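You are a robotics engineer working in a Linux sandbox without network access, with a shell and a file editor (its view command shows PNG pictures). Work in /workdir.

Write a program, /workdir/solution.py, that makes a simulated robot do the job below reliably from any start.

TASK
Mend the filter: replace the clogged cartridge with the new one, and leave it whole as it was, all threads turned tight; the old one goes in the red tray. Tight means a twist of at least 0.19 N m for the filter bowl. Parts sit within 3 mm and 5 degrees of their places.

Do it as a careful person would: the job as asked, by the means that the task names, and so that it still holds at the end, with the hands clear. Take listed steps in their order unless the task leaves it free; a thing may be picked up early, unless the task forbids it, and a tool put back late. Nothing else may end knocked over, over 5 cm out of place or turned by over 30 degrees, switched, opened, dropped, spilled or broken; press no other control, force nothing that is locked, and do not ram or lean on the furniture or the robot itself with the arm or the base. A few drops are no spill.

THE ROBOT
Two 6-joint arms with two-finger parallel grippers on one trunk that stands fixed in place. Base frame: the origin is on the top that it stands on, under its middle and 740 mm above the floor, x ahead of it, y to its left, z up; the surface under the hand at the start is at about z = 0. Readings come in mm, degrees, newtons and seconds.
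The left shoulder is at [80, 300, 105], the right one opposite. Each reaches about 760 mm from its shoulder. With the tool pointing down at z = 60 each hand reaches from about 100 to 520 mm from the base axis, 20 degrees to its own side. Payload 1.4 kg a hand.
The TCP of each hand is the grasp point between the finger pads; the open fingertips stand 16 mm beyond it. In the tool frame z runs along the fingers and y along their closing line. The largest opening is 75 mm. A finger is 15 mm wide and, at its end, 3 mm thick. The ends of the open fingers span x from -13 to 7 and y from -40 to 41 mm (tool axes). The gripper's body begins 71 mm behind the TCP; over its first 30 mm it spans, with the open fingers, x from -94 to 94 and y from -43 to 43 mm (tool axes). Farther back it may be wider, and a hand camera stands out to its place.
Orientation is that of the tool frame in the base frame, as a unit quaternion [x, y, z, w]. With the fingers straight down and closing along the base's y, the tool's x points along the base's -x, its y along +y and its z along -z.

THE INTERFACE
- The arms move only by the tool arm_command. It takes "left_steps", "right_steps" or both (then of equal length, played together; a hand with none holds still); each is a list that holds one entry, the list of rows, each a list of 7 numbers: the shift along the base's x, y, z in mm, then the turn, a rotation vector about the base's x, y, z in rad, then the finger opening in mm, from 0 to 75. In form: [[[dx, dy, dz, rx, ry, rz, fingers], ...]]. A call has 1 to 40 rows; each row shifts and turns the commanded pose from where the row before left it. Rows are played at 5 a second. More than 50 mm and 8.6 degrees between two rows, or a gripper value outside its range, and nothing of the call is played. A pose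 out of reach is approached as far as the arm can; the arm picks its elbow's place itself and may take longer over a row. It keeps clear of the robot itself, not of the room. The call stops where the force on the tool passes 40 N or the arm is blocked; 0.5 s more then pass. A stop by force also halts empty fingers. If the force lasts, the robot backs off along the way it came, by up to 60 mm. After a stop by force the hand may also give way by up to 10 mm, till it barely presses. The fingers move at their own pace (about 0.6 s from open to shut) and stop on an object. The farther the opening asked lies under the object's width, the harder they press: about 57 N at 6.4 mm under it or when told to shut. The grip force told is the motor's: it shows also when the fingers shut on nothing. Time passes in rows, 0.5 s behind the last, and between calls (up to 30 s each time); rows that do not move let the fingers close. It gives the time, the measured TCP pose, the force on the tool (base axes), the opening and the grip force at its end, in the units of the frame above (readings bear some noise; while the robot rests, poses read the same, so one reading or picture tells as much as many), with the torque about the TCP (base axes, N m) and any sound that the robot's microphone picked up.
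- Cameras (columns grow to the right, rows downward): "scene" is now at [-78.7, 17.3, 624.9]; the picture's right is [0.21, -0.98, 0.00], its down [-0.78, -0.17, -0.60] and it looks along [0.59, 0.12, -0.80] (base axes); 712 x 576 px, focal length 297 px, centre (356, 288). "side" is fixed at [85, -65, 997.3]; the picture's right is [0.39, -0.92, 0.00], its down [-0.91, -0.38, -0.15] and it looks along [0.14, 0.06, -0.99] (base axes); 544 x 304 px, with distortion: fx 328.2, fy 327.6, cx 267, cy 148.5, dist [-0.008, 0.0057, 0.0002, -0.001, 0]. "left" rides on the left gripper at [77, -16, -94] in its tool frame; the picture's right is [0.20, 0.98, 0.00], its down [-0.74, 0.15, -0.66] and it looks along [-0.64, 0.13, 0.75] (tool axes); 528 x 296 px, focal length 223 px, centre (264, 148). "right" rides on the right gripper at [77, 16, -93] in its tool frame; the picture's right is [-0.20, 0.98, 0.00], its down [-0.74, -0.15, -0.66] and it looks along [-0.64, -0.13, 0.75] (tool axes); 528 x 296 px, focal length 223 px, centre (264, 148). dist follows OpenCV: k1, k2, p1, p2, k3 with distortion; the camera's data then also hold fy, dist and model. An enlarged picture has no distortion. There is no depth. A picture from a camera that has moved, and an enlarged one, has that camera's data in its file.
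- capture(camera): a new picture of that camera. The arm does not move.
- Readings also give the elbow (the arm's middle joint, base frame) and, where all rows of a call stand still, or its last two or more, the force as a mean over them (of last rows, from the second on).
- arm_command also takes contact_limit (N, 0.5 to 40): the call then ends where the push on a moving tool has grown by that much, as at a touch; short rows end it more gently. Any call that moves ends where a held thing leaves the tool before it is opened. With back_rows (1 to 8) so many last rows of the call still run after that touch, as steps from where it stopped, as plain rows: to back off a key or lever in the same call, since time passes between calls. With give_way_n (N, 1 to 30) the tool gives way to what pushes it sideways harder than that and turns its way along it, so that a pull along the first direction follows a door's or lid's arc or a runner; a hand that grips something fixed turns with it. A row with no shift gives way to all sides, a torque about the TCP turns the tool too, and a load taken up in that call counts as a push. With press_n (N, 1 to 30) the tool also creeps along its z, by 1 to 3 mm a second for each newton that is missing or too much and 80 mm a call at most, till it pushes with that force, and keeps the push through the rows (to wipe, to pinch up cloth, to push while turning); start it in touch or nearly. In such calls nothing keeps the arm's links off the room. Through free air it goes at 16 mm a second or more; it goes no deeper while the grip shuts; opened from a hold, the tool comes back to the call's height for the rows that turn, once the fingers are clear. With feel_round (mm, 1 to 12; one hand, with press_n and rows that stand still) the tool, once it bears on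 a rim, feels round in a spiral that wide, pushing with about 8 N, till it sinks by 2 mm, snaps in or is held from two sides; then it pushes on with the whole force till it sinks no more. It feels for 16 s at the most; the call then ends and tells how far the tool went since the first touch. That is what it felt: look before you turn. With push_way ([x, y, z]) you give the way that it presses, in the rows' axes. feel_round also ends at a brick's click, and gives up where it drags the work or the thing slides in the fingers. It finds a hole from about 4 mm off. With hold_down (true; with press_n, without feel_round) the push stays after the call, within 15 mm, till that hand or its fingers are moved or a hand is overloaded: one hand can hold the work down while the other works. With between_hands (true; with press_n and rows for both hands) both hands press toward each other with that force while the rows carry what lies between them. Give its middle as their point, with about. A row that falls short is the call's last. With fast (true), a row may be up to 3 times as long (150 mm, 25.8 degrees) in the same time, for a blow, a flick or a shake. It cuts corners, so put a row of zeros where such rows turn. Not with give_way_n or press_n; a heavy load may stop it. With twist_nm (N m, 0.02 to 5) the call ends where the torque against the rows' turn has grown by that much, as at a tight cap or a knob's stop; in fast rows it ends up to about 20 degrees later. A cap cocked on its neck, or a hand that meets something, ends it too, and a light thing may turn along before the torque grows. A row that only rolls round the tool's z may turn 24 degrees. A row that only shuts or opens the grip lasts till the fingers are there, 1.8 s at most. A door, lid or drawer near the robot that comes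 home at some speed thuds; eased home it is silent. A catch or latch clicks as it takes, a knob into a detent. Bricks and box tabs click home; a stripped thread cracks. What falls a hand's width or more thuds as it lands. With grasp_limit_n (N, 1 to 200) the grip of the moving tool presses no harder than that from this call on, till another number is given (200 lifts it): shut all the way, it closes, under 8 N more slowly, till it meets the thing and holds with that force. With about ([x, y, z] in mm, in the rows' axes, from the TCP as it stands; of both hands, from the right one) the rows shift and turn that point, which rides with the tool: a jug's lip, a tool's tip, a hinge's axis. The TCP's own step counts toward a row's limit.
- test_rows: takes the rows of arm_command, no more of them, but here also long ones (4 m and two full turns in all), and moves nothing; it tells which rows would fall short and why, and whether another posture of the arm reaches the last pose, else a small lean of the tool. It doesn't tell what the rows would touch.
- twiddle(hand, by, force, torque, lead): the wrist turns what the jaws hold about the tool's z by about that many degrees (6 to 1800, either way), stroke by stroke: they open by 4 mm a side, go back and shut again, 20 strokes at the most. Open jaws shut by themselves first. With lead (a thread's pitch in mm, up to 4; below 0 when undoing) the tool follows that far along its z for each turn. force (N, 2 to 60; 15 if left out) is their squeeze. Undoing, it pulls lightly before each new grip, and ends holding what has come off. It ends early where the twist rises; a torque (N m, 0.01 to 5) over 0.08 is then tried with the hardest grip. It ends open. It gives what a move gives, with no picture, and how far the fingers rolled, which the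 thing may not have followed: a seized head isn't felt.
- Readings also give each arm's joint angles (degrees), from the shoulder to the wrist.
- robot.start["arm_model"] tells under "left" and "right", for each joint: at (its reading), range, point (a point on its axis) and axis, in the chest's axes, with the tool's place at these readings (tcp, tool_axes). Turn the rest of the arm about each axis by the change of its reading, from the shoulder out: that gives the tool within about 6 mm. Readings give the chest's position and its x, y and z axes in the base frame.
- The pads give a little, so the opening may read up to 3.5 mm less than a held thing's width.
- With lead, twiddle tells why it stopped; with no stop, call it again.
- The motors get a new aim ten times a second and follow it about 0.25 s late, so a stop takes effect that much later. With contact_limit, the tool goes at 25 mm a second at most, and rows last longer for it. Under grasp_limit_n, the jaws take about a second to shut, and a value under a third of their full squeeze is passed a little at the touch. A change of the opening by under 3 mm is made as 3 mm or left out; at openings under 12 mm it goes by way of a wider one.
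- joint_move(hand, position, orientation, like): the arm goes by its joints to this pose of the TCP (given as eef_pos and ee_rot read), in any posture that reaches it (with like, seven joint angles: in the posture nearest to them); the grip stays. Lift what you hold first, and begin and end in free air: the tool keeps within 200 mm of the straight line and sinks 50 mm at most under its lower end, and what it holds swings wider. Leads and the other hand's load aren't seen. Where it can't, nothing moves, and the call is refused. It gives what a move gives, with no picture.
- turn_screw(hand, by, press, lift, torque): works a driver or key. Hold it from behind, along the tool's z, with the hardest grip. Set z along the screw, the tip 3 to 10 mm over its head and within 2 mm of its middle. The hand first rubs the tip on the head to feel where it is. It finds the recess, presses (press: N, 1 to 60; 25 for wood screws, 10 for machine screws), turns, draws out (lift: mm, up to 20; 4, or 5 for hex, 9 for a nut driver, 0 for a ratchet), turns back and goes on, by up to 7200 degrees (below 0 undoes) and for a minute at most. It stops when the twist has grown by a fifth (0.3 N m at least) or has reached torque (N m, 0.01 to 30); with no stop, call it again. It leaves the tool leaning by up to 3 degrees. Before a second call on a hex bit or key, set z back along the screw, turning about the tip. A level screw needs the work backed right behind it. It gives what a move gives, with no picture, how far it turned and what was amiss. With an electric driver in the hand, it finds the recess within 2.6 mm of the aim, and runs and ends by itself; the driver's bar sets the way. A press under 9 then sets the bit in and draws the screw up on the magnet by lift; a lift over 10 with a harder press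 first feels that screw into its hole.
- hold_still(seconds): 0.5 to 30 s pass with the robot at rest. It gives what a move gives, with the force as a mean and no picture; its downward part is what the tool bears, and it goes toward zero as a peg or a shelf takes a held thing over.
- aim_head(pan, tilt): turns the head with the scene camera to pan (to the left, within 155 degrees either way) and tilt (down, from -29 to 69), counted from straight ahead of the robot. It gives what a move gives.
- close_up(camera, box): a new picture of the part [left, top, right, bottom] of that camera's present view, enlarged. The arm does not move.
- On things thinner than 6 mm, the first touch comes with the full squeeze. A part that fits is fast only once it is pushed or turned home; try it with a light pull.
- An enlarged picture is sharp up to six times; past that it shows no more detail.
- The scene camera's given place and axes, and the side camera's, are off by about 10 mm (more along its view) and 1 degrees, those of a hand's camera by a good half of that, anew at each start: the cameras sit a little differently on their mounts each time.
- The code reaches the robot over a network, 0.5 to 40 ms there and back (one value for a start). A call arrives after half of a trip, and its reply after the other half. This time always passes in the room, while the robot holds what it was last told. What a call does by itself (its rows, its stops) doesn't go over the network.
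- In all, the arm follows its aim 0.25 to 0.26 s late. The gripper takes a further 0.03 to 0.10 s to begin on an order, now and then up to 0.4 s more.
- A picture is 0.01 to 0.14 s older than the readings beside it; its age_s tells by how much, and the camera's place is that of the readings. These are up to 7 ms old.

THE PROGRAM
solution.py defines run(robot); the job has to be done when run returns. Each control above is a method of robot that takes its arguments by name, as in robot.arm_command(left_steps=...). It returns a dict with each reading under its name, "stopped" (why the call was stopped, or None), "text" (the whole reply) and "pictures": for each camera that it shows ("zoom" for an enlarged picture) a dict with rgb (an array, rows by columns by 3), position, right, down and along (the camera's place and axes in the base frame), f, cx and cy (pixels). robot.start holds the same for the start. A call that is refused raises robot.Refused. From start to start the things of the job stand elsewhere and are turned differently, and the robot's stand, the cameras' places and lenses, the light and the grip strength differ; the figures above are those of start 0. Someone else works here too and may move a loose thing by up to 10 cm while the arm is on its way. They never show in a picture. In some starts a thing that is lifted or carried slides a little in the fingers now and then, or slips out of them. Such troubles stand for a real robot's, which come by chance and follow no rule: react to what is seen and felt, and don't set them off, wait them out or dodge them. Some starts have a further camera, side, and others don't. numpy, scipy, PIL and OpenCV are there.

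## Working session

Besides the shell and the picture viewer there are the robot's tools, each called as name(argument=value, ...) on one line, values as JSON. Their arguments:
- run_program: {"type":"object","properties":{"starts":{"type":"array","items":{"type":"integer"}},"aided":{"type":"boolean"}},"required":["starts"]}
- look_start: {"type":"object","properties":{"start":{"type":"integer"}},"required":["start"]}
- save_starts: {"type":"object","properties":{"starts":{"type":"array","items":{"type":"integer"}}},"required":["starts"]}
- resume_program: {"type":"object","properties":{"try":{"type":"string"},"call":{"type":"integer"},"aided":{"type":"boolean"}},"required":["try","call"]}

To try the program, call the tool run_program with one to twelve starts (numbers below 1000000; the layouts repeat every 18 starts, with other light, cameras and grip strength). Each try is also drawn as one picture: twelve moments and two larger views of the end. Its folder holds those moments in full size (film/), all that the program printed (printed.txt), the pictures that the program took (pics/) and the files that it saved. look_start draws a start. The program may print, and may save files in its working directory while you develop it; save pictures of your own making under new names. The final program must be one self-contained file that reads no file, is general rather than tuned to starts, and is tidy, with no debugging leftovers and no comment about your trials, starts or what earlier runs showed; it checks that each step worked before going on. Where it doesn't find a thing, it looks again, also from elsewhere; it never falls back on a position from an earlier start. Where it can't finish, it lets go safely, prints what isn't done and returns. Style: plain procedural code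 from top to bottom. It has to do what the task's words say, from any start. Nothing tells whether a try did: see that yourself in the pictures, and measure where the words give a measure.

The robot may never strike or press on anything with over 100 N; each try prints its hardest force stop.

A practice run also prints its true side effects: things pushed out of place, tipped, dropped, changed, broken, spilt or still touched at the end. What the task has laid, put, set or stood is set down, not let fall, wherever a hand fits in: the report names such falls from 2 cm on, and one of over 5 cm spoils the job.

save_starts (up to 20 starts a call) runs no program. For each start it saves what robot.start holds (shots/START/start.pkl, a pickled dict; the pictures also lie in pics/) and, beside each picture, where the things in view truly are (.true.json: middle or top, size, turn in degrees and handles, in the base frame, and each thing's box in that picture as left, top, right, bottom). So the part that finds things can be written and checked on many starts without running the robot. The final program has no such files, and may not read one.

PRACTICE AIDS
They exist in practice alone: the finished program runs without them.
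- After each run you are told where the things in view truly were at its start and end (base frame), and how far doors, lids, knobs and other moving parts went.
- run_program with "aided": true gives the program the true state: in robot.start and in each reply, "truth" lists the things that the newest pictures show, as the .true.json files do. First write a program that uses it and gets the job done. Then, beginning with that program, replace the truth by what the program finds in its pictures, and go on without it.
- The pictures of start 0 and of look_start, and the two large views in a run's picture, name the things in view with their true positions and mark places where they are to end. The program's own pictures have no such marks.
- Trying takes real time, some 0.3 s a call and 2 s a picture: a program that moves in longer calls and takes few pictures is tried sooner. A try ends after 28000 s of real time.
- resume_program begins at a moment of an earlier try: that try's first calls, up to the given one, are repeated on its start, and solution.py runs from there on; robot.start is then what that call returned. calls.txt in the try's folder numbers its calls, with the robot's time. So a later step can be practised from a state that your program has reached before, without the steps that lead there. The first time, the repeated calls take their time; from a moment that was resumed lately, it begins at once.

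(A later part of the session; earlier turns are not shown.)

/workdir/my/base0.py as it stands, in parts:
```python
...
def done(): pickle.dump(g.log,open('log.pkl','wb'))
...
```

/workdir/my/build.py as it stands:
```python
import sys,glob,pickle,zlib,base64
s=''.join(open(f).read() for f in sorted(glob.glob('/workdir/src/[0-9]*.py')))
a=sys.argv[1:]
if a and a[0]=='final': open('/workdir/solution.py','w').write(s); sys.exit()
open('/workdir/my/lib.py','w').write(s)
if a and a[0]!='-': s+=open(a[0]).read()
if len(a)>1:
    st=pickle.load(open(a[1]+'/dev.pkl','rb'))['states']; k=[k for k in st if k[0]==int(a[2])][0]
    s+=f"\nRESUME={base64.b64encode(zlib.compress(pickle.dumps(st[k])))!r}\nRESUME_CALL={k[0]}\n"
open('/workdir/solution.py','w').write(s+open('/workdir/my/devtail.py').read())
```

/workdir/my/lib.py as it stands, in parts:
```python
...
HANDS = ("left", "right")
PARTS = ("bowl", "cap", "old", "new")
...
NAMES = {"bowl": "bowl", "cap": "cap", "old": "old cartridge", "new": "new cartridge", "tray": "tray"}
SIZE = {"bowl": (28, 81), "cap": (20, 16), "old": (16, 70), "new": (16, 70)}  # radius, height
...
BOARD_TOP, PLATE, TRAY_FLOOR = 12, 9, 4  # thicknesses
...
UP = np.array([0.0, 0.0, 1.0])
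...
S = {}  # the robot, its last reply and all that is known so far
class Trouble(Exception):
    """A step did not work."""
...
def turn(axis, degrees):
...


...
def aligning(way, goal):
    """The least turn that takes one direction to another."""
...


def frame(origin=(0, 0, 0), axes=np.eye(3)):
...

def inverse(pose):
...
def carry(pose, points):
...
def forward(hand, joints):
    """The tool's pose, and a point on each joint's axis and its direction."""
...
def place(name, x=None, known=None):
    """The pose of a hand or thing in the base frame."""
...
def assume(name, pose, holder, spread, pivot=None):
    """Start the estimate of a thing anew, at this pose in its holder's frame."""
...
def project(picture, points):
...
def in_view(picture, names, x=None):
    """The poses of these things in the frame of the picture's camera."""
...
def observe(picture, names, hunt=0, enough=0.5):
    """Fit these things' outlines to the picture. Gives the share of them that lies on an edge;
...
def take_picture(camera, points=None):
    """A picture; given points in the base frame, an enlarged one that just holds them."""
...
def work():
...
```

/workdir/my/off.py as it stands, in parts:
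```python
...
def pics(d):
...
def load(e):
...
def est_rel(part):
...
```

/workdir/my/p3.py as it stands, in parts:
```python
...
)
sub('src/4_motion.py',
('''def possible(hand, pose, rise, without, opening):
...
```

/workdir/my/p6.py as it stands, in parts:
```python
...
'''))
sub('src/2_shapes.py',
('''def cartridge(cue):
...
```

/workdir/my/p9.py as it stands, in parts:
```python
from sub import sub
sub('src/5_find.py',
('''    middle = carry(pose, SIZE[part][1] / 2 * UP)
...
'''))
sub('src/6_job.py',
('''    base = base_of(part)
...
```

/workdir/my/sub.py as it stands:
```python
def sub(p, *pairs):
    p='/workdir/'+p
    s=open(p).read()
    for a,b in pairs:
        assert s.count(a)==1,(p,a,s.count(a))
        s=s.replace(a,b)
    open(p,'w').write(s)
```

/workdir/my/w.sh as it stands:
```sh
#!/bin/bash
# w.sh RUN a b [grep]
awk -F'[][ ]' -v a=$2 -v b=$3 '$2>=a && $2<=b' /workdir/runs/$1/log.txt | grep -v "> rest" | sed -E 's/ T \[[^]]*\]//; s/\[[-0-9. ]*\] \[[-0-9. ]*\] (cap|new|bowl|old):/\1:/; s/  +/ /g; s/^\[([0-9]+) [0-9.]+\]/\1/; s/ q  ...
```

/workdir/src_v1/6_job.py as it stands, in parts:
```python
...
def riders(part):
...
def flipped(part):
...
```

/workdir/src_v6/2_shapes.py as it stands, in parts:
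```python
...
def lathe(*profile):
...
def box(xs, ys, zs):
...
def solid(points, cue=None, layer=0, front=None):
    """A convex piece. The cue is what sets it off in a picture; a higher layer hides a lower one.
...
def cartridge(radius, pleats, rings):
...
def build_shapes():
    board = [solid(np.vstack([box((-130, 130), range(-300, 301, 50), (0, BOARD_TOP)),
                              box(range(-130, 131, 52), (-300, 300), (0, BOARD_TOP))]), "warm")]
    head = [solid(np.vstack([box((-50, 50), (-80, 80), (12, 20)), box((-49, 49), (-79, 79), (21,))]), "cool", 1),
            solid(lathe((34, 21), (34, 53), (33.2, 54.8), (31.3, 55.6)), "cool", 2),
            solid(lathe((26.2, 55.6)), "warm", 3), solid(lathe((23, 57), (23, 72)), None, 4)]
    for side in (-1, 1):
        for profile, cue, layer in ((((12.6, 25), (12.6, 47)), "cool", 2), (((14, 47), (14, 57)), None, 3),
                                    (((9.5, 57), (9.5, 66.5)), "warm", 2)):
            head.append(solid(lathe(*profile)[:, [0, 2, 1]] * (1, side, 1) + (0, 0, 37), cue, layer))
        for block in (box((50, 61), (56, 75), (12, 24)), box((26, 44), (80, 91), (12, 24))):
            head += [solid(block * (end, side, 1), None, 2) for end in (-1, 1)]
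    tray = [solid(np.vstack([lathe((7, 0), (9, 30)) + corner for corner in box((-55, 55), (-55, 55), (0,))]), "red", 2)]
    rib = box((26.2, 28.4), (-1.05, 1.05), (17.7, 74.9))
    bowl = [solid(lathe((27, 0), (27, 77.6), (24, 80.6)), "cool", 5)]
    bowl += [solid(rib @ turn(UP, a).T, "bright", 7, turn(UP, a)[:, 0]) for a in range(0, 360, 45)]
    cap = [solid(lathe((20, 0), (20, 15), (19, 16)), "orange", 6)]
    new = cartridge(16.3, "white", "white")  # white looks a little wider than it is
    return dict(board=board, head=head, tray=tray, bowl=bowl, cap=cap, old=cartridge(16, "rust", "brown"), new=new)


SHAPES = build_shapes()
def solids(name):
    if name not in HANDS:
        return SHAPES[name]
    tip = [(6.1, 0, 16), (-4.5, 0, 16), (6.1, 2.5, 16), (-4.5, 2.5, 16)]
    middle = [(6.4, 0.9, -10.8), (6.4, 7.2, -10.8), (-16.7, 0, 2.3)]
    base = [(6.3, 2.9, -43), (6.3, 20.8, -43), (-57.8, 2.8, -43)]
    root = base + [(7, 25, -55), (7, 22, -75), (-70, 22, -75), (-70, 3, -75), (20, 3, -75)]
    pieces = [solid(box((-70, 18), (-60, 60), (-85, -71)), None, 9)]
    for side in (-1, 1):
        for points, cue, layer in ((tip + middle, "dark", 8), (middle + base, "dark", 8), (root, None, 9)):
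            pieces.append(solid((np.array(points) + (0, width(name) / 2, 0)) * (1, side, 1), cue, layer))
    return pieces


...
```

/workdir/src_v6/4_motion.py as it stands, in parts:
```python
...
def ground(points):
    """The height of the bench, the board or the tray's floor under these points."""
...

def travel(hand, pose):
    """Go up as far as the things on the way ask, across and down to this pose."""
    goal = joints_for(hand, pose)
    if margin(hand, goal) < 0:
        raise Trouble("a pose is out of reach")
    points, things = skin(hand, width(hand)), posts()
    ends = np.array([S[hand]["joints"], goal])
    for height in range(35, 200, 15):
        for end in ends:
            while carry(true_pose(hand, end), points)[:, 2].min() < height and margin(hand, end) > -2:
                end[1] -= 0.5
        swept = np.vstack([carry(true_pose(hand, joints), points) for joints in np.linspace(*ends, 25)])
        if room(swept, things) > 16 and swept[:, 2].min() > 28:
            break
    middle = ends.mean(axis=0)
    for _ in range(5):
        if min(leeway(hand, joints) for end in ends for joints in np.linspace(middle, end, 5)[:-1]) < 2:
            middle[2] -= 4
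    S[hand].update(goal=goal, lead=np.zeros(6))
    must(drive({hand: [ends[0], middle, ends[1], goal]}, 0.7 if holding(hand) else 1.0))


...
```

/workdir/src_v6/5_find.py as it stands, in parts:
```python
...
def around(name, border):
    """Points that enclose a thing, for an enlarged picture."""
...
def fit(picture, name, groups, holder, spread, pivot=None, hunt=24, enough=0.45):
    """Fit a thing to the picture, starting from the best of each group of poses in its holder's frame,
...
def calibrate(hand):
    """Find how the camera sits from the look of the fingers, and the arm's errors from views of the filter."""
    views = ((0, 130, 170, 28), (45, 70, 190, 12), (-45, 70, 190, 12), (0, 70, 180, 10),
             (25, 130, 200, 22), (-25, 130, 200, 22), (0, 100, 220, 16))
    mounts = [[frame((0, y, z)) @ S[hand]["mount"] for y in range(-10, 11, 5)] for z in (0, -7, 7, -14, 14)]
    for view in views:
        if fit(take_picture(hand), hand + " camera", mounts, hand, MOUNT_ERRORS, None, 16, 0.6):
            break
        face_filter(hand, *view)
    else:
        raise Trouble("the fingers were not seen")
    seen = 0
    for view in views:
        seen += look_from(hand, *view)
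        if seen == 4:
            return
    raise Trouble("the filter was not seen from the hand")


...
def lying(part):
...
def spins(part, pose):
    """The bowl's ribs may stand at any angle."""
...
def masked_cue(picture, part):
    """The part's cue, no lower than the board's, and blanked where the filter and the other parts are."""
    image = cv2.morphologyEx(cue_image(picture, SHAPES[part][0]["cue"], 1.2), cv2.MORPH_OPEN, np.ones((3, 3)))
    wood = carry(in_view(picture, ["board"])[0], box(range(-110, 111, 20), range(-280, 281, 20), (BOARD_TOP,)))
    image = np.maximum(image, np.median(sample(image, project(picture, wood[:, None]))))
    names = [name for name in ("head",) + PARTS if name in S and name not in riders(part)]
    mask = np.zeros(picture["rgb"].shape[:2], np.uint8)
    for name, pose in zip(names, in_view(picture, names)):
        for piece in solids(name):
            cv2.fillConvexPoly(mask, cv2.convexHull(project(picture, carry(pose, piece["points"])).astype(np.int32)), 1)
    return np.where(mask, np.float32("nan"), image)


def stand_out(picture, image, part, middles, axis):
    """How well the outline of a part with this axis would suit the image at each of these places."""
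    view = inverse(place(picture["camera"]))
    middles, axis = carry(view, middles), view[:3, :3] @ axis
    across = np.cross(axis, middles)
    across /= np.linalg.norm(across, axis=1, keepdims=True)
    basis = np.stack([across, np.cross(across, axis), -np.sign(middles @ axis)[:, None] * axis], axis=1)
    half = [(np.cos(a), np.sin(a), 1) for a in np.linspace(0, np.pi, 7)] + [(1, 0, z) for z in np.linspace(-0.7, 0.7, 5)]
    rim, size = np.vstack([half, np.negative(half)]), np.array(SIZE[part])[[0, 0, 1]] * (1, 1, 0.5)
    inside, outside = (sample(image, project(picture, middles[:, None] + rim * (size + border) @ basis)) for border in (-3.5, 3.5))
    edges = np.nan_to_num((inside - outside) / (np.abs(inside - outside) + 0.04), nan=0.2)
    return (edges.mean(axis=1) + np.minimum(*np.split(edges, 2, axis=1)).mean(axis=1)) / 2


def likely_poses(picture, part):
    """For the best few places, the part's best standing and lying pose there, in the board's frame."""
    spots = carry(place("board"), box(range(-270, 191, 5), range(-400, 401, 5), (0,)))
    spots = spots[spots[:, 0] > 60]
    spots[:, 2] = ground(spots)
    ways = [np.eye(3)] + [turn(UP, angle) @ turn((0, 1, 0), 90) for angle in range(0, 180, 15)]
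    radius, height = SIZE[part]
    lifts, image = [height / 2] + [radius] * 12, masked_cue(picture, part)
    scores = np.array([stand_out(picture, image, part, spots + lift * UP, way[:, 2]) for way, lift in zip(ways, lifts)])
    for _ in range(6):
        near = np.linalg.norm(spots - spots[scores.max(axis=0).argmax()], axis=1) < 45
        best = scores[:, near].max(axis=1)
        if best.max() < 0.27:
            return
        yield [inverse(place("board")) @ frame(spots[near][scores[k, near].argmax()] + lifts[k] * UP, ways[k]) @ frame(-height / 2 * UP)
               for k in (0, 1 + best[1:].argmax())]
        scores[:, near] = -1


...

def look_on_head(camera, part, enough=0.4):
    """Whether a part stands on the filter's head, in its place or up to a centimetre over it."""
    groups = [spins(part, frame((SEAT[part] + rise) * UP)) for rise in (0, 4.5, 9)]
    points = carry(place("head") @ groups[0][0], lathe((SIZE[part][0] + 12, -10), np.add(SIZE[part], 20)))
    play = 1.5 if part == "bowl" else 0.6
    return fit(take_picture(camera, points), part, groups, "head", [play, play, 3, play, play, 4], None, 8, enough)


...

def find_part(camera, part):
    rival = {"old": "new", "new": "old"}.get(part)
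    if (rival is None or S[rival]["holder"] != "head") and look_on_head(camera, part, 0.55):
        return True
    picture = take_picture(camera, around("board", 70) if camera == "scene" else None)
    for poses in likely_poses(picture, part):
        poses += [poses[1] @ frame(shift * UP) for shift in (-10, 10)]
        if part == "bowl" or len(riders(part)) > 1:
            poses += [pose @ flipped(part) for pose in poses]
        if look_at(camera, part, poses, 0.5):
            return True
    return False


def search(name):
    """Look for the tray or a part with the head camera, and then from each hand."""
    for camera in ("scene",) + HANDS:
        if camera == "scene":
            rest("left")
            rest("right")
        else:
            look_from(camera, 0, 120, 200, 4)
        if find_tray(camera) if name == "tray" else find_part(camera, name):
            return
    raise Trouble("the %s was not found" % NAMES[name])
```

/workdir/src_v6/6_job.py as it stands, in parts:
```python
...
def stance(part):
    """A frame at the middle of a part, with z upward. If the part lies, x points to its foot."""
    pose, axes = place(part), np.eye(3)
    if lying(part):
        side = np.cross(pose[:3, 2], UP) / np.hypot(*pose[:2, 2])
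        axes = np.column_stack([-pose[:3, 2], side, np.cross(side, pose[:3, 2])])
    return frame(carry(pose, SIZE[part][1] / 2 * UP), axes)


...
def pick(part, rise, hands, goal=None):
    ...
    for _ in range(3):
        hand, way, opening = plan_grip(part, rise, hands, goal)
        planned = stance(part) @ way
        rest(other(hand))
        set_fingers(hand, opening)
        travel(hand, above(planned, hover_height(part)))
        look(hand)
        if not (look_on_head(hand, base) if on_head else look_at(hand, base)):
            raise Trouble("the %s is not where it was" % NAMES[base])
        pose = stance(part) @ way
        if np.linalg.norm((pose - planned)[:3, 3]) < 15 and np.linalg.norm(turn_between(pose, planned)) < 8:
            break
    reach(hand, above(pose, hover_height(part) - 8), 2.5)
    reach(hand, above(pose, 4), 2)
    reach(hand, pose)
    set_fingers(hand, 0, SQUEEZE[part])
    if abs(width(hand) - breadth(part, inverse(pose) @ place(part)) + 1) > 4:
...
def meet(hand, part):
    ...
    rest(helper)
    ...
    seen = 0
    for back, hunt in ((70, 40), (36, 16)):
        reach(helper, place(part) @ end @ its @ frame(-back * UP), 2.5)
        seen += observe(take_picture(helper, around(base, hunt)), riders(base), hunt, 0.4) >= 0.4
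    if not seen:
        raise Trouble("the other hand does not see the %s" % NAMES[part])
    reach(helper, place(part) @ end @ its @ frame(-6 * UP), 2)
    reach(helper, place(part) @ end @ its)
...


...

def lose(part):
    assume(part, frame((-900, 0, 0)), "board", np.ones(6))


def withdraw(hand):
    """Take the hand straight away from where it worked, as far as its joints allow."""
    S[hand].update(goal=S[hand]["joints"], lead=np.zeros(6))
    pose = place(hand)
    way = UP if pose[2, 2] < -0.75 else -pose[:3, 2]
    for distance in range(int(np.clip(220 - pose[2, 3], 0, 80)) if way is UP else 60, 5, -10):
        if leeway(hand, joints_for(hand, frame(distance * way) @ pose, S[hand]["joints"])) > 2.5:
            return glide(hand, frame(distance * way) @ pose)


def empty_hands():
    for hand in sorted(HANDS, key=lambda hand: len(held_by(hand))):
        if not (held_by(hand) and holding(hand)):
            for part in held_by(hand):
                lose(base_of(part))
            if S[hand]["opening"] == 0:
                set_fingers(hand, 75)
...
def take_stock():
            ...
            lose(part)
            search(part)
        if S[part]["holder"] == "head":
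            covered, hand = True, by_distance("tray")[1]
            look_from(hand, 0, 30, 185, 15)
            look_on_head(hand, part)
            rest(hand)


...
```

View /workdir/my/m.png

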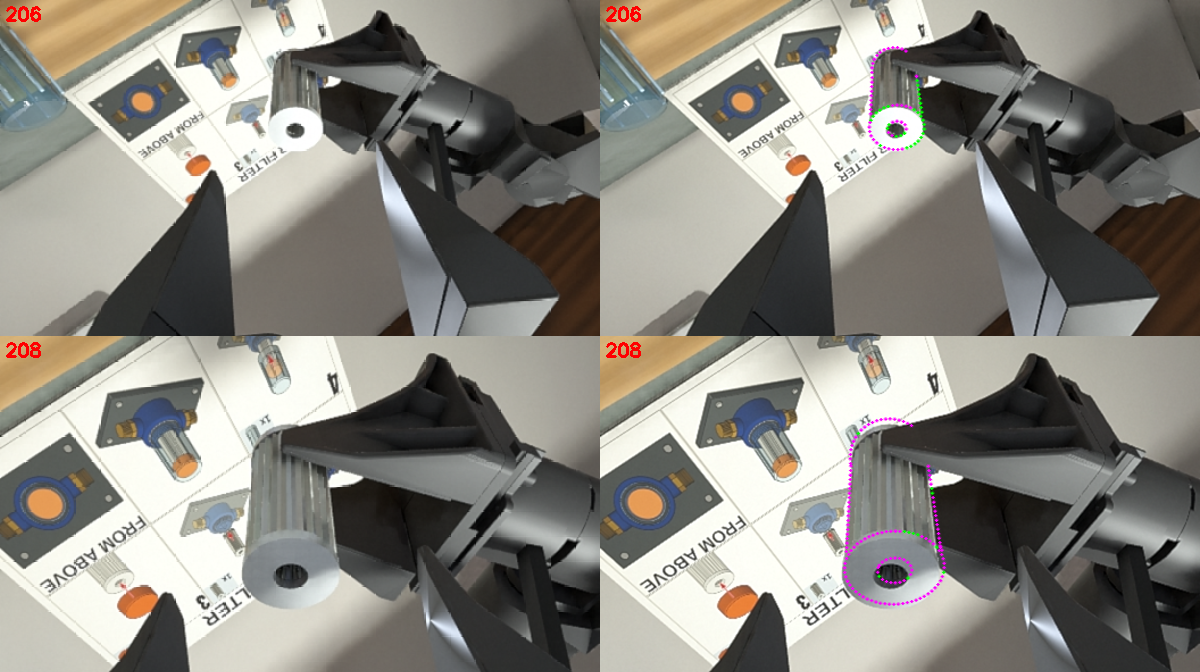

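```bash
cd /workdir; cat > my/p10.py <<'E'
from sub import sub
sub('src/2_shapes.py',
('''    cap = [solid(lathe((20, 0), (20, 15), (19, 16)), "orange", 6)]
''','''    cap = [solid(lathe((20, 0), (20, 15), (19, 16)), "orange", 6)]
    hollow = [solid(lathe((16.5, 0)), "any", 6.2, -UP)]
'''),
('''    return dict(board=board, head=head, tray=tray, bowl=bowl, cap=cap, old=cartridge(16, "rust", "brown"), new=new)
''','''    return dict(board=board, head=head, tray=tray, bowl=bowl, cap=cap + hollow, old=cartridge(16, "rust", "brown"), new=new)
'''),
('''    if name not in HANDS:
        return SHAPES[name]
''','''    if name == "cap" and S["cap"]["holder"] in ("old", "head"):
        return SHAPES[name][:1]
    if name not in HANDS:
        return SHAPES[name]
'''))
sub('src/4_motion.py',
('''def travel(hand, pose):
''','''def step_up(hand, joints):
    """The turn of shoulder and elbow that raises the TCP by 2 mm."""
    pose, points, axes = forward(hand, joints)
    slope = np.cross(axes[1:3], pose[:3, 3] - points[1:3]).T
    return np.r_[0, np.clip(np.degrees(np.linalg.lstsq(slope, 2 * UP, rcond=None)[0]), -1, 1), 0, 0, 0]


def travel(hand, pose):
'''),
('''                end[1] -= 0.5
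''','''                end += step_up(hand, end)
'''))
sub('src/6_job.py',
('''    seen = 0
    for back, hunt in ((70, 40), (36, 16)):''','''    for back, hunt in ((70, 40), (36, 16)):'''),
('''        seen += observe(take_picture(helper, around(base, hunt)), riders(base), hunt, 0.4) >= 0.4
    if not seen:
        raise Trouble("the other hand does not see the %s" % NAMES[part])
''','''        observe(take_picture(helper, around(base, hunt)), riders(base), hunt, 0.45)
'''),
('''    """A frame at the middle of a part, with z upward. If the part lies, x points to its foot."""
    pose, axes = place(part), np.eye(3)
    if lying(part):
        side = np.cross(pose[:3, 2], UP) / np.hypot(*pose[:2, 2])
        axes = np.column_stack([-pose[:3, 2], side, np.cross(side, pose[:3, 2])])
''','''    """A frame at the middle of a part, with z upward and leaning as the part does. If it lies, x points to its foot."""
    pose, axes = place(part), np.eye(3)
    if lying(part):
        side = np.cross(pose[:3, 2], UP) / np.hypot(*pose[:2, 2])
        axes = np.column_stack([-pose[:3, 2], side, np.cross(side, pose[:3, 2])])
    elif abs(pose[2, 2]) < 0.99:
        axes = aligning(UP, pose[:3, 2] * np.sign(pose[2, 2]))
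'''),
('''            raise Trouble("the %s is not where it was" % NAMES[base])
''','''            if not on_head:
                lose(base)
            raise Trouble("the %s is not where it was" % NAMES[base])
'''),
('''            search(part)
        if S[part]["holder"] == "head":
''','''            search(part)
        if part == "cap" and S[part]["holder"] == "board":
            tell_cap_side()
        if S[part]["holder"] == "head":
'''),
('''def lose(part):
    assume(part, frame((-900, 0, 0)), "board", np.ones(6))


''',''))
s=open('src/5_find.py').read()
a=s.index('def likely_poses'); b=s.index('def look_on_head')
s=s[:a]+'''def bench_spots():
    spots = carry(place("board"), box(range(-330, 181, 5), range(-400, 401, 5), (0,)))
    spots = spots[(spots[:, 0] > 10) & (np.linalg.norm(spots[:, :2] - S["trunk"], axis=1) > 70)]
    return spots + ground(spots)[:, None] * UP


def likely_poses(picture, part):
    """For the best few places, the part's best standing, lying and leaning pose there, in the board's frame."""
    (radius, height), spots, image = SIZE[part], bench_spots(), masked_cue(picture, part)
    kinds = [(0, [0]), (90, range(0, 180, 15)), (45, range(0, 360, 20))]
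    ways = [turn(UP, angle) @ turn((0, 1, 0), tilt) for tilt, angles in kinds for angle in angles]
    kind = np.array([k for k, (_, angles) in enumerate(kinds) for _ in angles])
    lifts = [(way[2, 2] * height / 2 + np.hypot(*way[:2, 2]) * radius) * UP for way in ways]
    scores = np.array([stand_out(picture, image, part, spots + lift, way[:, 2]) for way, lift in zip(ways, lifts)])
    for _ in range(8):
        near = np.linalg.norm(spots - spots[scores.max(axis=0).argmax()], axis=1) < 45
        best = scores[:, near].max(axis=1)
        if best.max() < 0.27:
            return
        chosen = [np.where(kind == k, best, -9).argmax() for k in range(len(kinds))]
        middles = [frame(spots[near][scores[i, near].argmax()] + lifts[i], ways[i]) for i in chosen]
        yield [inverse(place("board")) @ middle @ frame(-height / 2 * UP) for middle in middles]
        scores[:, near] = -1


def propped(part, pose):
    """A part that does not stand may have either end up on something; the head camera sees it in much the same place."""
    middle, axis = carry(pose, SIZE[part][1] / 2 * UP), pose[:3, 2]
    sight = carry(inverse(place("board")), place("scene")[:3, 3]) - middle
    sight /= sight[2]
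    poses = [pose] if 0.05 < abs(axis[2]) < 0.99 else []
    for slope in (0, 0.2, -0.2, 0.5, -0.5) if abs(axis[2]) < 0.6 else ():
        lift = BOARD_TOP + SIZE[part][0] + 28 * abs(slope) - middle[2]
        tilted = frame(middle + lift * sight, aligning(axis, axis + (slope - axis[2]) * sight))
        poses.append(tilted @ frame(-middle) @ pose)
    return poses


def look_at(camera, part, poses=None, enough=0.45):
    """Whether a loose part is about where it is thought to be, or at one of these poses on the board."""
    poses, size = poses or [inverse(place("board")) @ place(part)], np.array(SIZE[part])
    points = np.vstack([carry(place("board") @ pose, lathe((size[0] + 20, -20), size + 20)) for pose in poses])
    picture, middle = take_picture(camera, points), carry(poses[0], size[1] / 2 * UP)
    groups = [spins(part, pose) for pose in poses]
    share = fit(picture, part, groups, "board", [6, 6, 0.5, 0.7, 0.7, 6], middle, 36, enough)
    groups = [spins(part, tilted) for pose in poses for tilted in propped(part, pose)]
    if groups and share < 0.85:
        return fit(picture, part, groups, "board", [6, 6, 3, 5, 5, 6], middle, 36, max(enough, share) + 0.05) or share
    return share


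def tell_cap_side():
    """The cap has the same outline either way up; only an overturned one shows its hollow."""
    pose = inverse(place("board")) @ place("cap")
    right, wrong = sorted([pose, pose @ flipped("cap")], key=lambda pose: -pose[2, 2])
    if not (lying("cap") or look_at("scene", "cap", [wrong], 0.78)):
        look_at("scene", "cap", [right])


'''+s[b:]
a=s.index('def find_part'); b=s.index('def search')
s=s[:a]+'''def lose(part):
    assume(part, frame((-900, 0, 0)), "board", np.ones(6))


def find_part(camera, part, enough):
    rival = {"old": "new", "new": "old"}.get(part)
    if (rival is None or S[rival]["holder"] != "head") and look_on_head(camera, part, 0.55):
        return True
    picture, best = take_picture(camera, bench_spots() if camera == "scene" else None), 0
    for poses in likely_poses(picture, part):
        poses += [poses[1] @ frame(shift * UP) for shift in (-10, 10)]
        if part == "bowl" or len(riders(part)) > 1:
            poses += [pose @ flipped(part) for pose in poses]
        best = look_at(camera, part, poses, max(enough, best + 0.01)) or best
        if best > 0.7:
            break
    return best


'''+s[b:]
s=s.replace('''    """Look for the tray or a part with the head camera, and then from each hand."""
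    for camera in ("scene",) + HANDS:
''','''    """Look for the tray or a part with the head camera and from each hand; then again, asking less."""
    for enough, camera in itertools.product((0.6, 0.48), ("scene",) + HANDS):
''').replace("find_part(camera, name):","find_part(camera, name, enough):")
open('src/5_find.py','w').write(s)
E
PYTHONPATH=my python3 my/p10.py; python3 my/build.py -; cd my; cat > t76.py <<'E'
from off import *
from multiprocessing import Pool
G=fit.__globals__
def job(d):
    out=[]
    for e in pics(d):
        s=e['stack']; T=e['truth']; st=e['state']
        if s[-1]!='look_at' or 'centring cap' not in T or 'filter head' not in T or st.get('cap',{}).get('holder')!='board': continue
        p=load(e); t=T['centring cap']; rel=np.array(t['centre'])-np.array(T['filter head']['centre'])*(1,1,0)
        if np.linalg.norm(est_rel('cap')[0]-rel)>8: continue
        px=project(p,carry(in_view(p,['cap'])[0],8*UP))
        if np.abs(px/p['rgb'].shape[1::-1]-.5).max()>.1: continue
        G['take_picture']=lambda *a:p; pose=inverse(place('board'))@place('cap')
        a=look_at('scene','cap',[pose],.01); p=load(e); b=look_at('scene','cap',[pose@flipped('cap')],.01)
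        out.append((p['camera']=='scene',t['tilt']>90,a,b))
    return out
if __name__=='__main__':
    np.set_printoptions(precision=2)
    with Pool(2) as P: R=np.array(sum(P.map(job,sorted(glob.glob('/workdir/runs/0[34][1-9]*'))[-45:]),[]),float)
    for sc in(1,0):
        for ov in (0,1):
            r=R[(R[:,0]==sc)&(R[:,1]==ov)]
            if len(r): print('scene',sc,'over',ov,len(r),'right',np.percentile(r[:,2],[0,50,100]),'wrong',np.percentile(r[:,3],[0,5,50,95,100]))
E
time OMP_NUM_THREADS=1 python3 t76.py
```

```text
scene 1 over 0 56 right [0.63 0.97 1.  ] wrong [0.   0.39 0.56 0.59 0.59]
scene 1 over 1 16 right [0.94 0.99 1.  ] wrong [0.75 0.76 0.86 0.9  0.91]
scene 0 over 0 77 right [0.54 0.98 1.  ] wrong [0.   0.4  0.56 0.58 0.59]
scene 0 over 1 31 right [0.65 0.99 1.  ] wrong [0.64 0.67 0.7  0.75 0.79]
real	0m28.366s
user	0m39.896s
sys	0m1.867s
```

```bash
cd /workdir; sed -i 's/\[wrong\], 0.78/[wrong], 0.68/' src/5_find.py; sed -i 's/S\["cap"\]\["holder"\] in ("old", "head")/S["cap"]["holder"] == "old"/' src/2_shapes.py; python3 my/build.py -; cd my; cat > t77.py <<'E'
from off import *
from multiprocessing import Pool
G=fit.__globals__
def job(d):
    out=[]; done=set()
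    for e in pics(d):
        s=e['stack']; T=e['truth']
        if s[-1]!='find_part' or 'filter head' not in T: continue
        p=load(e); part='new' if 'new' not in S else [k for k in PARTS if S[k]['pose'][0,3]<-800][:1]
        part=part if part=='new' else part[0] if part else None
        tn=[k for k in T if part and {'old':'clogged','new':'new','cap':'cap','bowl':'bowl'}[part] in k]
        if not tn: continue
        t=T[tn[0]]; rel=np.array(t['centre'])-np.array(T['filter head']['centre'])*(1,1,0)
        key=(part,p['camera'],tuple(rel//10))
        if key in done: continue
        done.add(key); H=place('head'); rank=-1; t0=time.time(); n=0
        for i,poses in enumerate(likely_poses(p,part)):
            n+=1
            if rank<0 and min(np.linalg.norm((carry(place('board')@q,SIZE[part][1]/2*UP)-H[:3,3]-rel)[:2]) for q in poses)<18: rank=i
        out.append((part,p['camera'][:1],rank,n,os.path.basename(d),e['n'],t['tilt'],rel,round(time.time()-t0,1)))
    return out
if __name__=='__main__':
    with Pool(2) as P: R=sum(P.map(job,sorted(glob.glob('/workdir/runs/03[3-9]*')+glob.glob('/workdir/runs/04*'))),[])
    for part in PARTS:
        r=[x for x in R if x[0]==part]; print(part,len(r),'ranks',np.bincount([x[2]+1 for x in r]),'time',np.mean([x[-1] for x in r]))
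        for x in [x for x in r if x[2]!=0][:14]: print('   ',x[1:-1])
E
time OMP_NUM_THREADS=1 python3 t77.py
```

```text
bowl 19 ranks [ 5 12  1  0  0  0  0  0  1] time 1.0947368421052632
    ('s', -1, 8, '033_start109', 423, 5, array([  6.,   0., 111.]))
    ('l', -1, 8, '033_start109', 434, 5, array([  6.,   0., 111.]))
    ('r', -1, 8, '033_start109', 445, 5, array([  6.,   0., 111.]))
    ('s', 1, 8, '033_start122', 279, 0, array([  32., -239.,   53.]))
    ('s', 7, 8, '035_start205', 298, 0, array([  51., -262.,   53.]))
    ('l', -1, 3, '041_start209', 217, 90, array([-261.,  -89.,   28.]))
    ('r', -1, 5, '041_start209', 222, 90, array([-261.,  -89.,   28.]))
cap 9 ranks [0 9] time 1.1
old 24 ranks [ 5 19] time 1.0041666666666667
    ('l', -1, 2, '035_start205', 151, 86, array([108.,  62.,  30.]))
    ('r', -1, 1, '035_start206', 194, 60, array([  8., 111.,  43.]))
    ('r', -1, 2, '035_start207', 164, 95, array([58., 95., 35.]))
    ('s', -1, 0, '041_start211', 151, 44, array([19., 49., 58.]))
    ('r', -1, 1, '041_start211', 161, 44, array([19., 49., 58.]))
new 37 ranks [ 0 34  1  0  1  0  0  1] time 1.0000000000000002
    ('s', 3, 8, '033_start123', 26, 0, array([90.,  6., 47.]))
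    ('s', 1, 8, '041_start209', 301, 90, array([207., -88.,  16.]))
    ('s', 6, 8, '041_start213', 26, 0, array([90.,  6., 47.]))
real	0m49.385s
user	1m27.309s
sys	0m8.036s
```

```bash
cd /workdir; cat > my/p11.py <<'E'
from sub import sub
sub('src/5_find.py',
('''    """The part's cue, no lower than the board's, and blanked where the filter and the other parts are."""''',
 '''    """The part's cue, no lower than the board's. Other parts are blanked, and for the bowl the bluish head too."""'''),
('''    names = [name for name in ("head",) + PARTS if name in S and name not in riders(part)]
''','''    names = [name for name in PARTS if name in S and name not in riders(part)] + ["head"] * (part == "bowl")
'''),
('''nan=0.2)''','''nan=0.3)'''),
('''    for _ in range(8):
        near =''','''    x, y, _ = carry(inverse(place("board")), spots).T
    scores *= np.where((x > 130) | (np.abs(y) > 300), 0.75, 1)  # the leaflet and the clothes lie there
    for _ in range(8):
        near ='''),
('''best.max() < 0.27''','''best.max() < 0.22'''))
E
PYTHONPATH=my python3 my/p11.py; python3 my/build.py -; cd my; OMP_NUM_THREADS=1 python3 t77.py
```

```text
bowl 19 ranks [ 4 12  1  0  1  0  0  0  1] time 1.0894736842105264
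    ('s', -1, 8, '033_start109', 423, 5, array([  6.,   0., 111.]))
    ('l', -1, 8, '033_start109', 434, 5, array([  6.,   0., 111.]))
    ('r', 7, 8, '033_start109', 445, 5, array([  6.,   0., 111.]))
    ('s', 1, 8, '033_start122', 279, 0, array([  32., -239.,   53.]))
    ('s', 3, 8, '035_start205', 298, 0, array([  51., -262.,   53.]))
    ('l', -1, 8, '041_start209', 217, 90, array([-261.,  -89.,   28.]))
    ('r', -1, 8, '041_start209', 222, 90, array([-261.,  -89.,   28.]))
cap 9 ranks [0 9] time 1.0222222222222221
old 24 ranks [ 3 20  1] time 1.0250000000000001
    ('r', 1, 8, '035_start109', 213, 100, array([ 50., 106.,  33.]))
    ('l', -1, 4, '035_start205', 151, 86, array([108.,  62.,  30.]))
    ('r', -1, 3, '035_start206', 194, 60, array([  8., 111.,  43.]))
    ('r', -1, 4, '035_start207', 164, 95, array([58., 95., 35.]))
new 37 ranks [ 0 36  1] time 0.991891891891892
    ('s', 1, 8, '041_start209', 301, 90, array([207., -88.,  16.]))
```

```bash
cd /workdir; cat > my/e43.py <<'E'

def resumed():
    global ATTEMPTS
    ATTEMPTS=5
    work()
E
python3 my/build.py my/e43.py runs/041_start211 142
```

```text
(no output)
```

resume_program(try="041_start211", call=142, aided=true)

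```text
start 211: the program ran to its end; ended at 659 s after 317 calls; force stops 0; side effects: none; picture: runs/042_start211/film.png
truly, at the start (base frame, mm): new cartridge middle [150.0, -200.0, 16.0], turned 85.0 degrees; centring cap middle [300.0, -50.0, 126.0], turned -90.0 degrees; filter bowl middle [300.0, -50.0, 98.0], turned -90.0 degrees; clogged cartridge middle [300.0, -50.0, 91.0], turned -90.0 degrees; scrap tray top [310.0, 155.0, 16.0], turned -90.0 degrees; yellow t-shirt middle [526.0, 406.0, 35.0], its own corners (two of the hem, then the upper outer ends) [[622.0, 420.0, 2.0], [535.0, 440.0, 2.0], [450.0, 473.0, 1.0], [565.0, 319.0, 1.0]], the middle of its top edge [440.0, 356.0, 9.0], 22% lying open; red tray middle [310.0, 155.0, 27.0], turned -90.0 degrees; teal t-shirt middle [439.0, -458.0, 29.0], its own corners (two of the hem, then the upper outer ends) [[493.0, -442.0, 1.0], [481.0, -505.0, 1.0], [447.0, -558.0, 2.0], [394.0, -442.0, 1.0]], the middle of its top edge [444.0, -512.0, 27.0], 21% lying open; filter parts board middle [345.0, -50.0, 12.0], turned -90.0 degrees; filter head middle [300.0, -50.0, 42.0], turned -90.0 degrees; filter leaflet middle [623.0, -50.0, 133.0], turned -92.0 degrees
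truly, at the end (base frame, mm): new cartridge middle [299.0, -50.0, 91.0], turned 48.0 degrees; centring cap middle [299.0, -51.0, 126.0], turned 157.0 degrees; filter bowl middle [300.0, -50.0, 98.0], turned -56.0 degrees; clogged cartridge middle [308.0, 155.0, 51.0], turned 127.0 degrees; scrap tray top [310.0, 155.0, 16.0], turned -90.0 degrees; teal t-shirt middle [439.0, -458.0, 29.0], its own corners (two of the hem, then the upper outer ends) [[493.0, -442.0, 1.0], [481.0, -505.0, 1.0], [447.0, -558.0, 2.0], [394.0, -442.0, 1.0]], the middle of its top edge [444.0, -512.0, 27.0], 21% lying open; red tray middle [310.0, 155.0, 27.0], turned -90.0 degrees; yellow t-shirt middle [526.0, 406.0, 35.0], its own corners (two of the hem, then the upper outer ends) [[622.0, 420.0, 2.0], [535.0, 440.0, 2.0], [450.0, 473.0, 1.0], [565.0, 319.0, 1.0]], the middle of its top edge [440.0, 356.0, 9.0], 22% lying open; filter head middle [300.0, -50.0, 42.0], turned -90.0 degrees; filter parts board middle [345.0, -50.0, 12.0], turned -90.0 degrees
the cap is not where it was
The filter is mended.
```

```bash
cd /workdir; python3 my/build.py my/e43.py runs/041_start212 171
```

```text
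(no output)
```

resume_program(try="041_start212", call=171, aided=true)

```text
start 212: the program ran to its end; ended at 637 s after 244 calls; force stops 0; side effects: none; picture: runs/043_start212/film.png
truly, at the start (base frame, mm): new cartridge middle [242.0, -97.0, 47.0], turned -29.0 degrees; centring cap middle [300.0, 50.0, 126.0], turned -90.0 degrees; filter bowl middle [300.0, 50.0, 98.0], turned -90.0 degrees; clogged cartridge middle [300.0, 50.0, 91.0], turned -90.0 degrees; scrap tray top [310.0, 255.0, 16.0], turned -90.0 degrees; teal t-shirt middle [439.0, -358.0, 29.0], its own corners (two of the hem, then the upper outer ends) [[493.0, -342.0, 1.0], [481.0, -405.0, 1.0], [447.0, -458.0, 2.0], [394.0, -342.0, 1.0]], the middle of its top edge [444.0, -412.0, 27.0], 21% lying open; red tray middle [310.0, 255.0, 27.0], turned -90.0 degrees; yellow t-shirt middle [526.0, 506.0, 35.0], its own corners (two of the hem, then the upper outer ends) [[622.0, 520.0, 2.0], [535.0, 540.0, 2.0], [450.0, 573.0, 1.0], [565.0, 419.0, 1.0]], the middle of its top edge [440.0, 456.0, 9.0], 22% lying open; filter parts board middle [345.0, 50.0, 12.0], turned -90.0 degrees; filter head middle [300.0, 50.0, 42.0], turned -90.0 degrees; filter leaflet middle [626.0, 70.0, 133.0], turned -92.0 degrees
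truly, at the end (base frame, mm): new cartridge middle [301.0, 50.0, 91.0], turned -62.0 degrees; centring cap middle [300.0, 50.0, 126.0], turned 15.0 degrees; filter bowl middle [301.0, 49.0, 98.0], turned -126.0 degrees; clogged cartridge middle [309.0, 254.0, 51.0], turned 139.0 degrees; scrap tray top [310.0, 255.0, 16.0], turned -90.0 degrees; red tray middle [310.0, 255.0, 27.0], turned -90.0 degrees; teal t-shirt middle [439.0, -358.0, 29.0], its own corners (two of the hem, then the upper outer ends) [[493.0, -342.0, 1.0], [481.0, -405.0, 1.0], [447.0, -458.0, 2.0], [394.0, -342.0, 1.0]], the middle of its top edge [444.0, -412.0, 27.0], 21% lying open; yellow t-shirt middle [526.0, 506.0, 35.0], its own corners (two of the hem, then the upper outer ends) [[622.0, 520.0, 2.0], [535.0, 540.0, 2.0], [450.0, 573.0, 1.0], [565.0, 419.0, 1.0]], the middle of its top edge [440.0, 456.0, 9.0], 22% lying open; filter head middle [301.0, 49.0, 42.0], turned -90.0 degrees; filter parts board middle [345.0, 50.0, 12.0], turned -90.0 degrees
The filter is mended.
```

```bash
cd /workdir; python3 my/build.py my/e43.py runs/041_start209 203
```

```text
(no output)
```

resume_program(try="041_start209", call=203, aided=true)

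```text
start 209: the program ran to its end; ended at 779 s after 377 calls; force stops 0; side effects: none; picture: runs/044_start209/film.png
truly, at the start (base frame, mm): new cartridge middle [387.0, -163.0, 47.0], turned 82.0 degrees; centring cap middle [300.0, 0.0, 126.0], turned -90.0 degrees; filter bowl middle [300.0, 0.0, 98.0], turned -90.0 degrees; clogged cartridge middle [300.0, 0.0, 91.0], turned -90.0 degrees; scrap tray top [310.0, 205.0, 16.0], turned -90.0 degrees; teal t-shirt middle [439.0, -408.0, 29.0], its own corners (two of the hem, then the upper outer ends) [[493.0, -392.0, 1.0], [481.0, -455.0, 1.0], [447.0, -508.0, 2.0], [394.0, -392.0, 1.0]], the middle of its top edge [444.0, -462.0, 27.0], 21% lying open; red tray middle [310.0, 205.0, 27.0], turned -90.0 degrees; yellow t-shirt middle [526.0, 456.0, 35.0], its own corners (two of the hem, then the upper outer ends) [[622.0, 470.0, 2.0], [535.0, 490.0, 2.0], [450.0, 523.0, 1.0], [565.0, 369.0, 1.0]], the middle of its top edge [440.0, 406.0, 9.0], 22% lying open; filter parts board middle [345.0, 0.0, 12.0], turned -90.0 degrees; filter head middle [300.0, 0.0, 42.0], turned -90.0 degrees; filter leaflet middle [620.0, -7.0, 133.0], turned -92.0 degrees
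truly, at the end (base frame, mm): new cartridge middle [300.0, 0.0, 91.0], turned -91.0 degrees; centring cap middle [299.0, 0.0, 126.0], turned -87.0 degrees; filter bowl middle [300.0, 1.0, 98.0], turned 47.0 degrees; clogged cartridge middle [308.0, 207.0, 51.0], turned 126.0 degrees; scrap tray top [310.0, 205.0, 16.0], turned -90.0 degrees; teal t-shirt middle [439.0, -408.0, 29.0], its own corners (two of the hem, then the upper outer ends) [[493.0, -392.0, 1.0], [481.0, -455.0, 1.0], [447.0, -508.0, 2.0], [394.0, -392.0, 1.0]], the middle of its top edge [444.0, -462.0, 27.0], 21% lying open; red tray middle [310.0, 205.0, 27.0], turned -90.0 degrees; yellow t-shirt middle [526.0, 456.0, 35.0], its own corners (two of the hem, then the upper outer ends) [[622.0, 470.0, 2.0], [535.0, 490.0, 2.0], [450.0, 523.0, 1.0], [565.0, 369.0, 1.0]], the middle of its top edge [440.0, 406.0, 9.0], 22% lying open; filter head middle [300.0, 1.0, 42.0], turned -90.0 degrees; filter parts board middle [345.0, 0.0, 12.0], turned -90.0 degrees
the hands cannot meet
The filter is mended.
```

```bash
cd /workdir; cp -r src src_v7; for r in 042 043 044; do python3 my/sum.py $r | cut -c1-260; done; cd my; n=$(grep -m1 "TROUBLE the cap is not" ../runs/042_start211/log.txt | sed -E 's/\[([0-9]+) .*/\1/'); ./w.sh 042_start211 $((n-16)) $((n+14)) "cap\|TROUBLE" 190 | grep -v "share 0.[0-3]" | head -20; ./w.sh 044_start209 203 600 "> pick\|> meet\|TROUBLE\|> set_down\|set_fingers.*w [235]" 150 | grep -v "w 5[78]" | head -40
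```

```text
211 (L13) 142:take_stock 164:remove_cap 233:new 233:stand_up...... 301:cap 301:stand_up. 
     305 << the cap is not where it was>> 305:take_stock 322:cap 322:stand_up... 357:bowl 357:stand_up... 387:screw_down 455:take_stock
212 (L14) 171:take_stock 184:new 184:stand_up... 211:cap 211:stand_up....... 300:bowl 300:stand_up... 331:screw_down 411:take_stock
209 (L11) 203:take_stock 220:new 220:stand_up. 
     235 << the hands cannot meet>> 235:take_stock 256:new 256:stand_up...... 327:cap 327:stand_up......... 424:bowl 424:stand_up...... 510:screw_down 576:take_stock
```

```bash
cd /workdir; f(){ awk -v a=$2 -v b=$3 '{n=substr($1,2)+0; if(n>=a&&n<=b) print}' runs/$1/log.txt | grep -E "$4" | sed -E 's/\[-?[0-9. -]+\] \[-?[0-9. -]+\] (cap|new|old|bowl):/\1:/' | cut -c1-170; }; f 042_start211 300 320 "\['cap'\] share 0.[4-9]|\['cap'\] share 1|TROUBLE" | head -8; f 042_start211 305 305 "\['cap'\]"; echo; f 044_start209 220 236 "set_fingers|'new'\] share 0.[6-9]|TROUBLE" | head -12; echo;  f 044_start209 327 424 "'cap'\] share|press|reach.*off" | awk 'NR<=26'
```

```text
[305 436.5]    TROUBLE the cap is not where it was
[305 436.5]   TROUBLE the cap is not where it was
[314 439.8]    observe 314 scene ['cap'] share 0.98 cap: est [  -0.4 -214.2   19.7] tilt 0.3 ERR [-0.4 -0.2 -0.3] true tilt 0
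[314 439.8]    observe 314 scene ['cap'] share 0.45 cap: est [ -11.  -209.8   31.7] tilt 45.0 ERR [-11.    4.2  11.7] true tilt 0
[315 439.8]   observe 315 scene ['cap'] share 0.56 cap: est [  -0.4 -214.2   19.7] tilt 179.7 ERR [-0.4 -0.2 -0.3] true tilt 0
[316 439.8]   observe 316 scene ['cap'] share 0.97 cap: est [  -0.3 -214.2   19.6] tilt 0.4 ERR [-0.3 -0.2 -0.4] true tilt 0
[305 436.5]    observe 305 right ['cap'] share 0.14 cap: est [ -55.2 -271.2   19.8] tilt 0.2 ERR [-55.2 -57.2  -0.2] true tilt 0

[220 288.9]    observe 220 scene ['new'] share 0.83 new: est [207.8 -87.8  15.8] tilt 90.0 ERR [ 0.8  0.2 -0.2] true tilt 90
[220 288.9]    observe 220 scene ['new'] share 0.83 new: est [207.8 -87.8  15.7] tilt 90.0 ERR [ 0.8  0.2 -0.3] true tilt 90
[220 288.9]    observe 220 scene ['new'] share 0.83 new: est [207.9 -87.8  15.8] tilt 90.1 ERR [ 0.9  0.2 -0.2] true tilt 90
[221 307.6]     set_fingers(1) right at [ 281.6 -358.3  239.7] off [-0.7  1.3 -0.4] [0.  0.2 0.1] F [-0.1, -0.3, 0.4] T [0.02, 0.0, 0.06] w 45.8 0.1 q [-15. -16.  92.  78
[224 311.5]     observe 224 right ['new'] share 0.74 new: est [206.8 -90.1  15.3] tilt 89.9 ERR [-0.2 -2.1 -0.7] true tilt 90
[233 320.6]     set_fingers(1) right at [ 498.4 -114.8   22.8] off [-0.2 -0.1 -3. ] [-0.1 -0.3  0.2] F [-1.3, -0.2, 0.2] T [0.0, -0.01, 0.01] w 30.4 24.9 q [ 32.  33.  88
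[235 321.9]     observe 235 right ['new'] share 0.61 new: est [205.5 -91.2  53.4] tilt 83.7 ERR [ 1.5 -2.2 -1.6] true tilt 89
[235 321.9]     observe 235 right ['new'] share 0.67 new: est [204.2 -91.2  54.8] tilt 89.7 ERR [ 0.2 -2.2 -0.2] true tilt 89
[235 321.9]     TROUBLE the hands cannot meet
[235 321.9]    TROUBLE the hands cannot meet
[235 321.9]   TROUBLE the hands cannot meet

[332 420.9]    observe 332 right ['cap'] share 0.79 cap: est [ -56.7 -270.1   19.7] tilt 0.3 ERR [-0.7 -0.1 -0.3] true tilt 0
[333 421.8]    reach(1) right at [ 236.7 -272.7   53. ] off [-1.1  1.4  0.4] [-0.   0.   0.2] F [-0.2, -0.8, 0.3] T [0.07, 0.01, 0.01] w 66.1 0.1 q [  7. -19. 136.  52.  
[334 422.7]    reach(1) right at [ 237.4 -272.2   35.6] off [-0.4  1.9  0. ] [0.1 0.1 0.2] F [-1.6, -0.9, -0.9] T [-0.01, 0.07, 0.01] w 66.1 0.0 q [  7. -18. 139.  48.  9
[336 424.2]    reach(2) right at [ 237.6 -273.6   31.6] off [-0.2  0.6  0. ] [-0.   0.1 -0.1] F [1.3, 0.7, 0.2] T [-0.01, -0.03, -0.01] w 66.1 0.0 q [  7. -18. 140.  47. 
[339 426.4]   observe 339 right ['cap'] share 1.00 cap: est [ -58.2 -270.3   46.4] tilt 1.1 ERR [-1.2 -0.3 -0.6] true tilt 0
[339 426.4]   observe 339 right ['cap'] share 1.00 cap: est [ -57.9 -270.5   45.9] tilt 2.1 ERR [-0.9 -0.5 -1.1] true tilt 0
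[342 430.6]   observe 342 right ['cap'] share 0.92 cap: est [  0.   -1.5 151.5] tilt 3.1 ERR [ 0.  -1.5 -0.5] true tilt 1
[342 430.6]   observe 342 right ['cap'] share 0.92 cap: est [ -0.2  -1.7 151.8] tilt 3.5 ERR [-0.2 -1.7 -0.2] true tilt 1
[345 435.3]   reach(3) right at [293.4 -11.3 157. ] off [-0.2  0.8  0.2] [ 0.1 -0.1  0.2] F [0.3, -0.1, 0.4] T [-0.03, -0.01, 0.01] w 38.5 50.1 q [ 52.   1. 100.  44.  88
[347 436.7]   reach(2) right at [293.4 -11.5 153.1] off [-0.2  0.6  0.3] [0.1 0.  0.1] F [-0.6, 0.1, 0.5] T [0.01, 0.01, 0.01] w 38.5 50.7 q [ 52.   1. 101.  43.  88.   3
[353 443.6]   observe 353 right ['cap'] share 0.67 cap: est [  0.1  -0.9 151.3] tilt 8.8 ERR [ 1.1 -1.9 -0.7] true tilt 11
[353 443.6]   observe 353 right ['cap'] share 0.78 cap: est [ -1.1  -1.9 153.1] tilt 11.9 ERR [-0.1 -2.9  1.1] true tilt 11
[355 448.2]   reach(2) right at [293.8 -13.3 155.4] off [ 0.5 -0.5  0.1] [ 0.1 -0.1 -0.1] F [0.1, 0.4, 0.2] T [-0.01, 0.05, 0.0] w 38.1 49.6 q [ 51. -10. 115.  26.  87.  
[360 451.8]   reach(5) right at [292.9 -12.5 151.4] off [-0.4  0.2  0.1] [ 0.1 -0.1  0.1] F [0.5, 1.0, -1.0] T [0.0, 0.03, 0.0] w 38.1 49.4 q [ 51. -10. 116.  25.  87.   
[366 458.8]   observe 366 right ['cap'] share 0.97 cap: est [ -0.    0.  151.7] tilt 0.9 ERR [-1.  -2.   0.7] true tilt 2
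[366 458.8]   observe 366 right ['cap'] share 0.95 cap: est [ -0.1   0.  151.7] tilt 1.1 ERR [-1.1 -2.   0.7] true tilt 2
[367 461.6]   reach(1) right at [292.5 -13.8 155.6] off [-0.   0.5  0.4] [-0.4 -0.2  0. ] F [1.4, 0.6, 0.4] T [-0.04, 0.04, 0.05] w 38.1 49.5 q [ 51. -11. 117.  25.  87. 
[368 462.3]   reach(1) right at [292.7 -15.  151.5] off [ 0.2 -0.6  0.3] [-0.4 -0.  -0.1] F [0.4, 0.9, 0.2] T [-0.05, 0.03, 0.02] w 38.1 49.5 q [ 51. -11. 118.  24.  87. 
[374 469.2]   observe 374 right ['cap'] share 0.99 cap: est [ -0.3  -2.1 153.1] tilt 0.2 ERR [-1.3 -2.1  0.1] true tilt 2
[374 469.2]   observe 374 right ['cap'] share 0.99 cap: est [ -0.3  -2.1 153.1] tilt 0.2 ERR [-1.3 -2.1  0.1] true tilt 2
[375 472.1]   reach(1) right at [295.2 -13.6 154.3] off [ 0.2 -0.2 -0.8] [-0.4 -0.  -0. ] F [0.9, 1.2, 0.7] T [-0.04, 0.04, 0.02] w 38.1 48.7 q [ 51. -11. 117.  24.  87. 
[376 472.8]   reach(1) right at [295.3 -13.8 151.4] off [ 0.4 -0.4  0.3] [-0.4 -0.  -0. ] F [1.1, 0.2, 0.4] T [-0.03, 0.02, -0.04] w 38.1 48.7 q [ 51. -11. 118.  23.  87.
[382 479.7]   observe 382 right ['cap'] share 0.95 cap: est [  0.7  -2.2 151.3] tilt 0.2 ERR [-1.3 -1.2 -0.7] true tilt 2
[382 479.7]   observe 382 right ['cap'] share 0.95 cap: est [  0.7  -2.2 151.3] tilt 0.2 ERR [-1.3 -1.2 -0.7] true tilt 2
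[384 483.4]   reach(2) right at [293.6 -12.6 155.3] off [ 0.9 -0.9  0.2] [ 0.   0.  -0.3] F [-0.9, -0.2, 0.1] T [-0.05, 0.05, -0.02] w 38.1 48.9 q [ 51. -11. 118.  23.  8
[385 484.1]   reach(1) right at [292.3 -12.3 151. ] off [-0.5 -0.6 -0. ] [-0.   0.1 -0.1] F [0.0, 0.5, -0.1] T [-0.03, -0.01, 0.01] w 38.1 48.6 q [ 51. -11. 119.  22.  87
```

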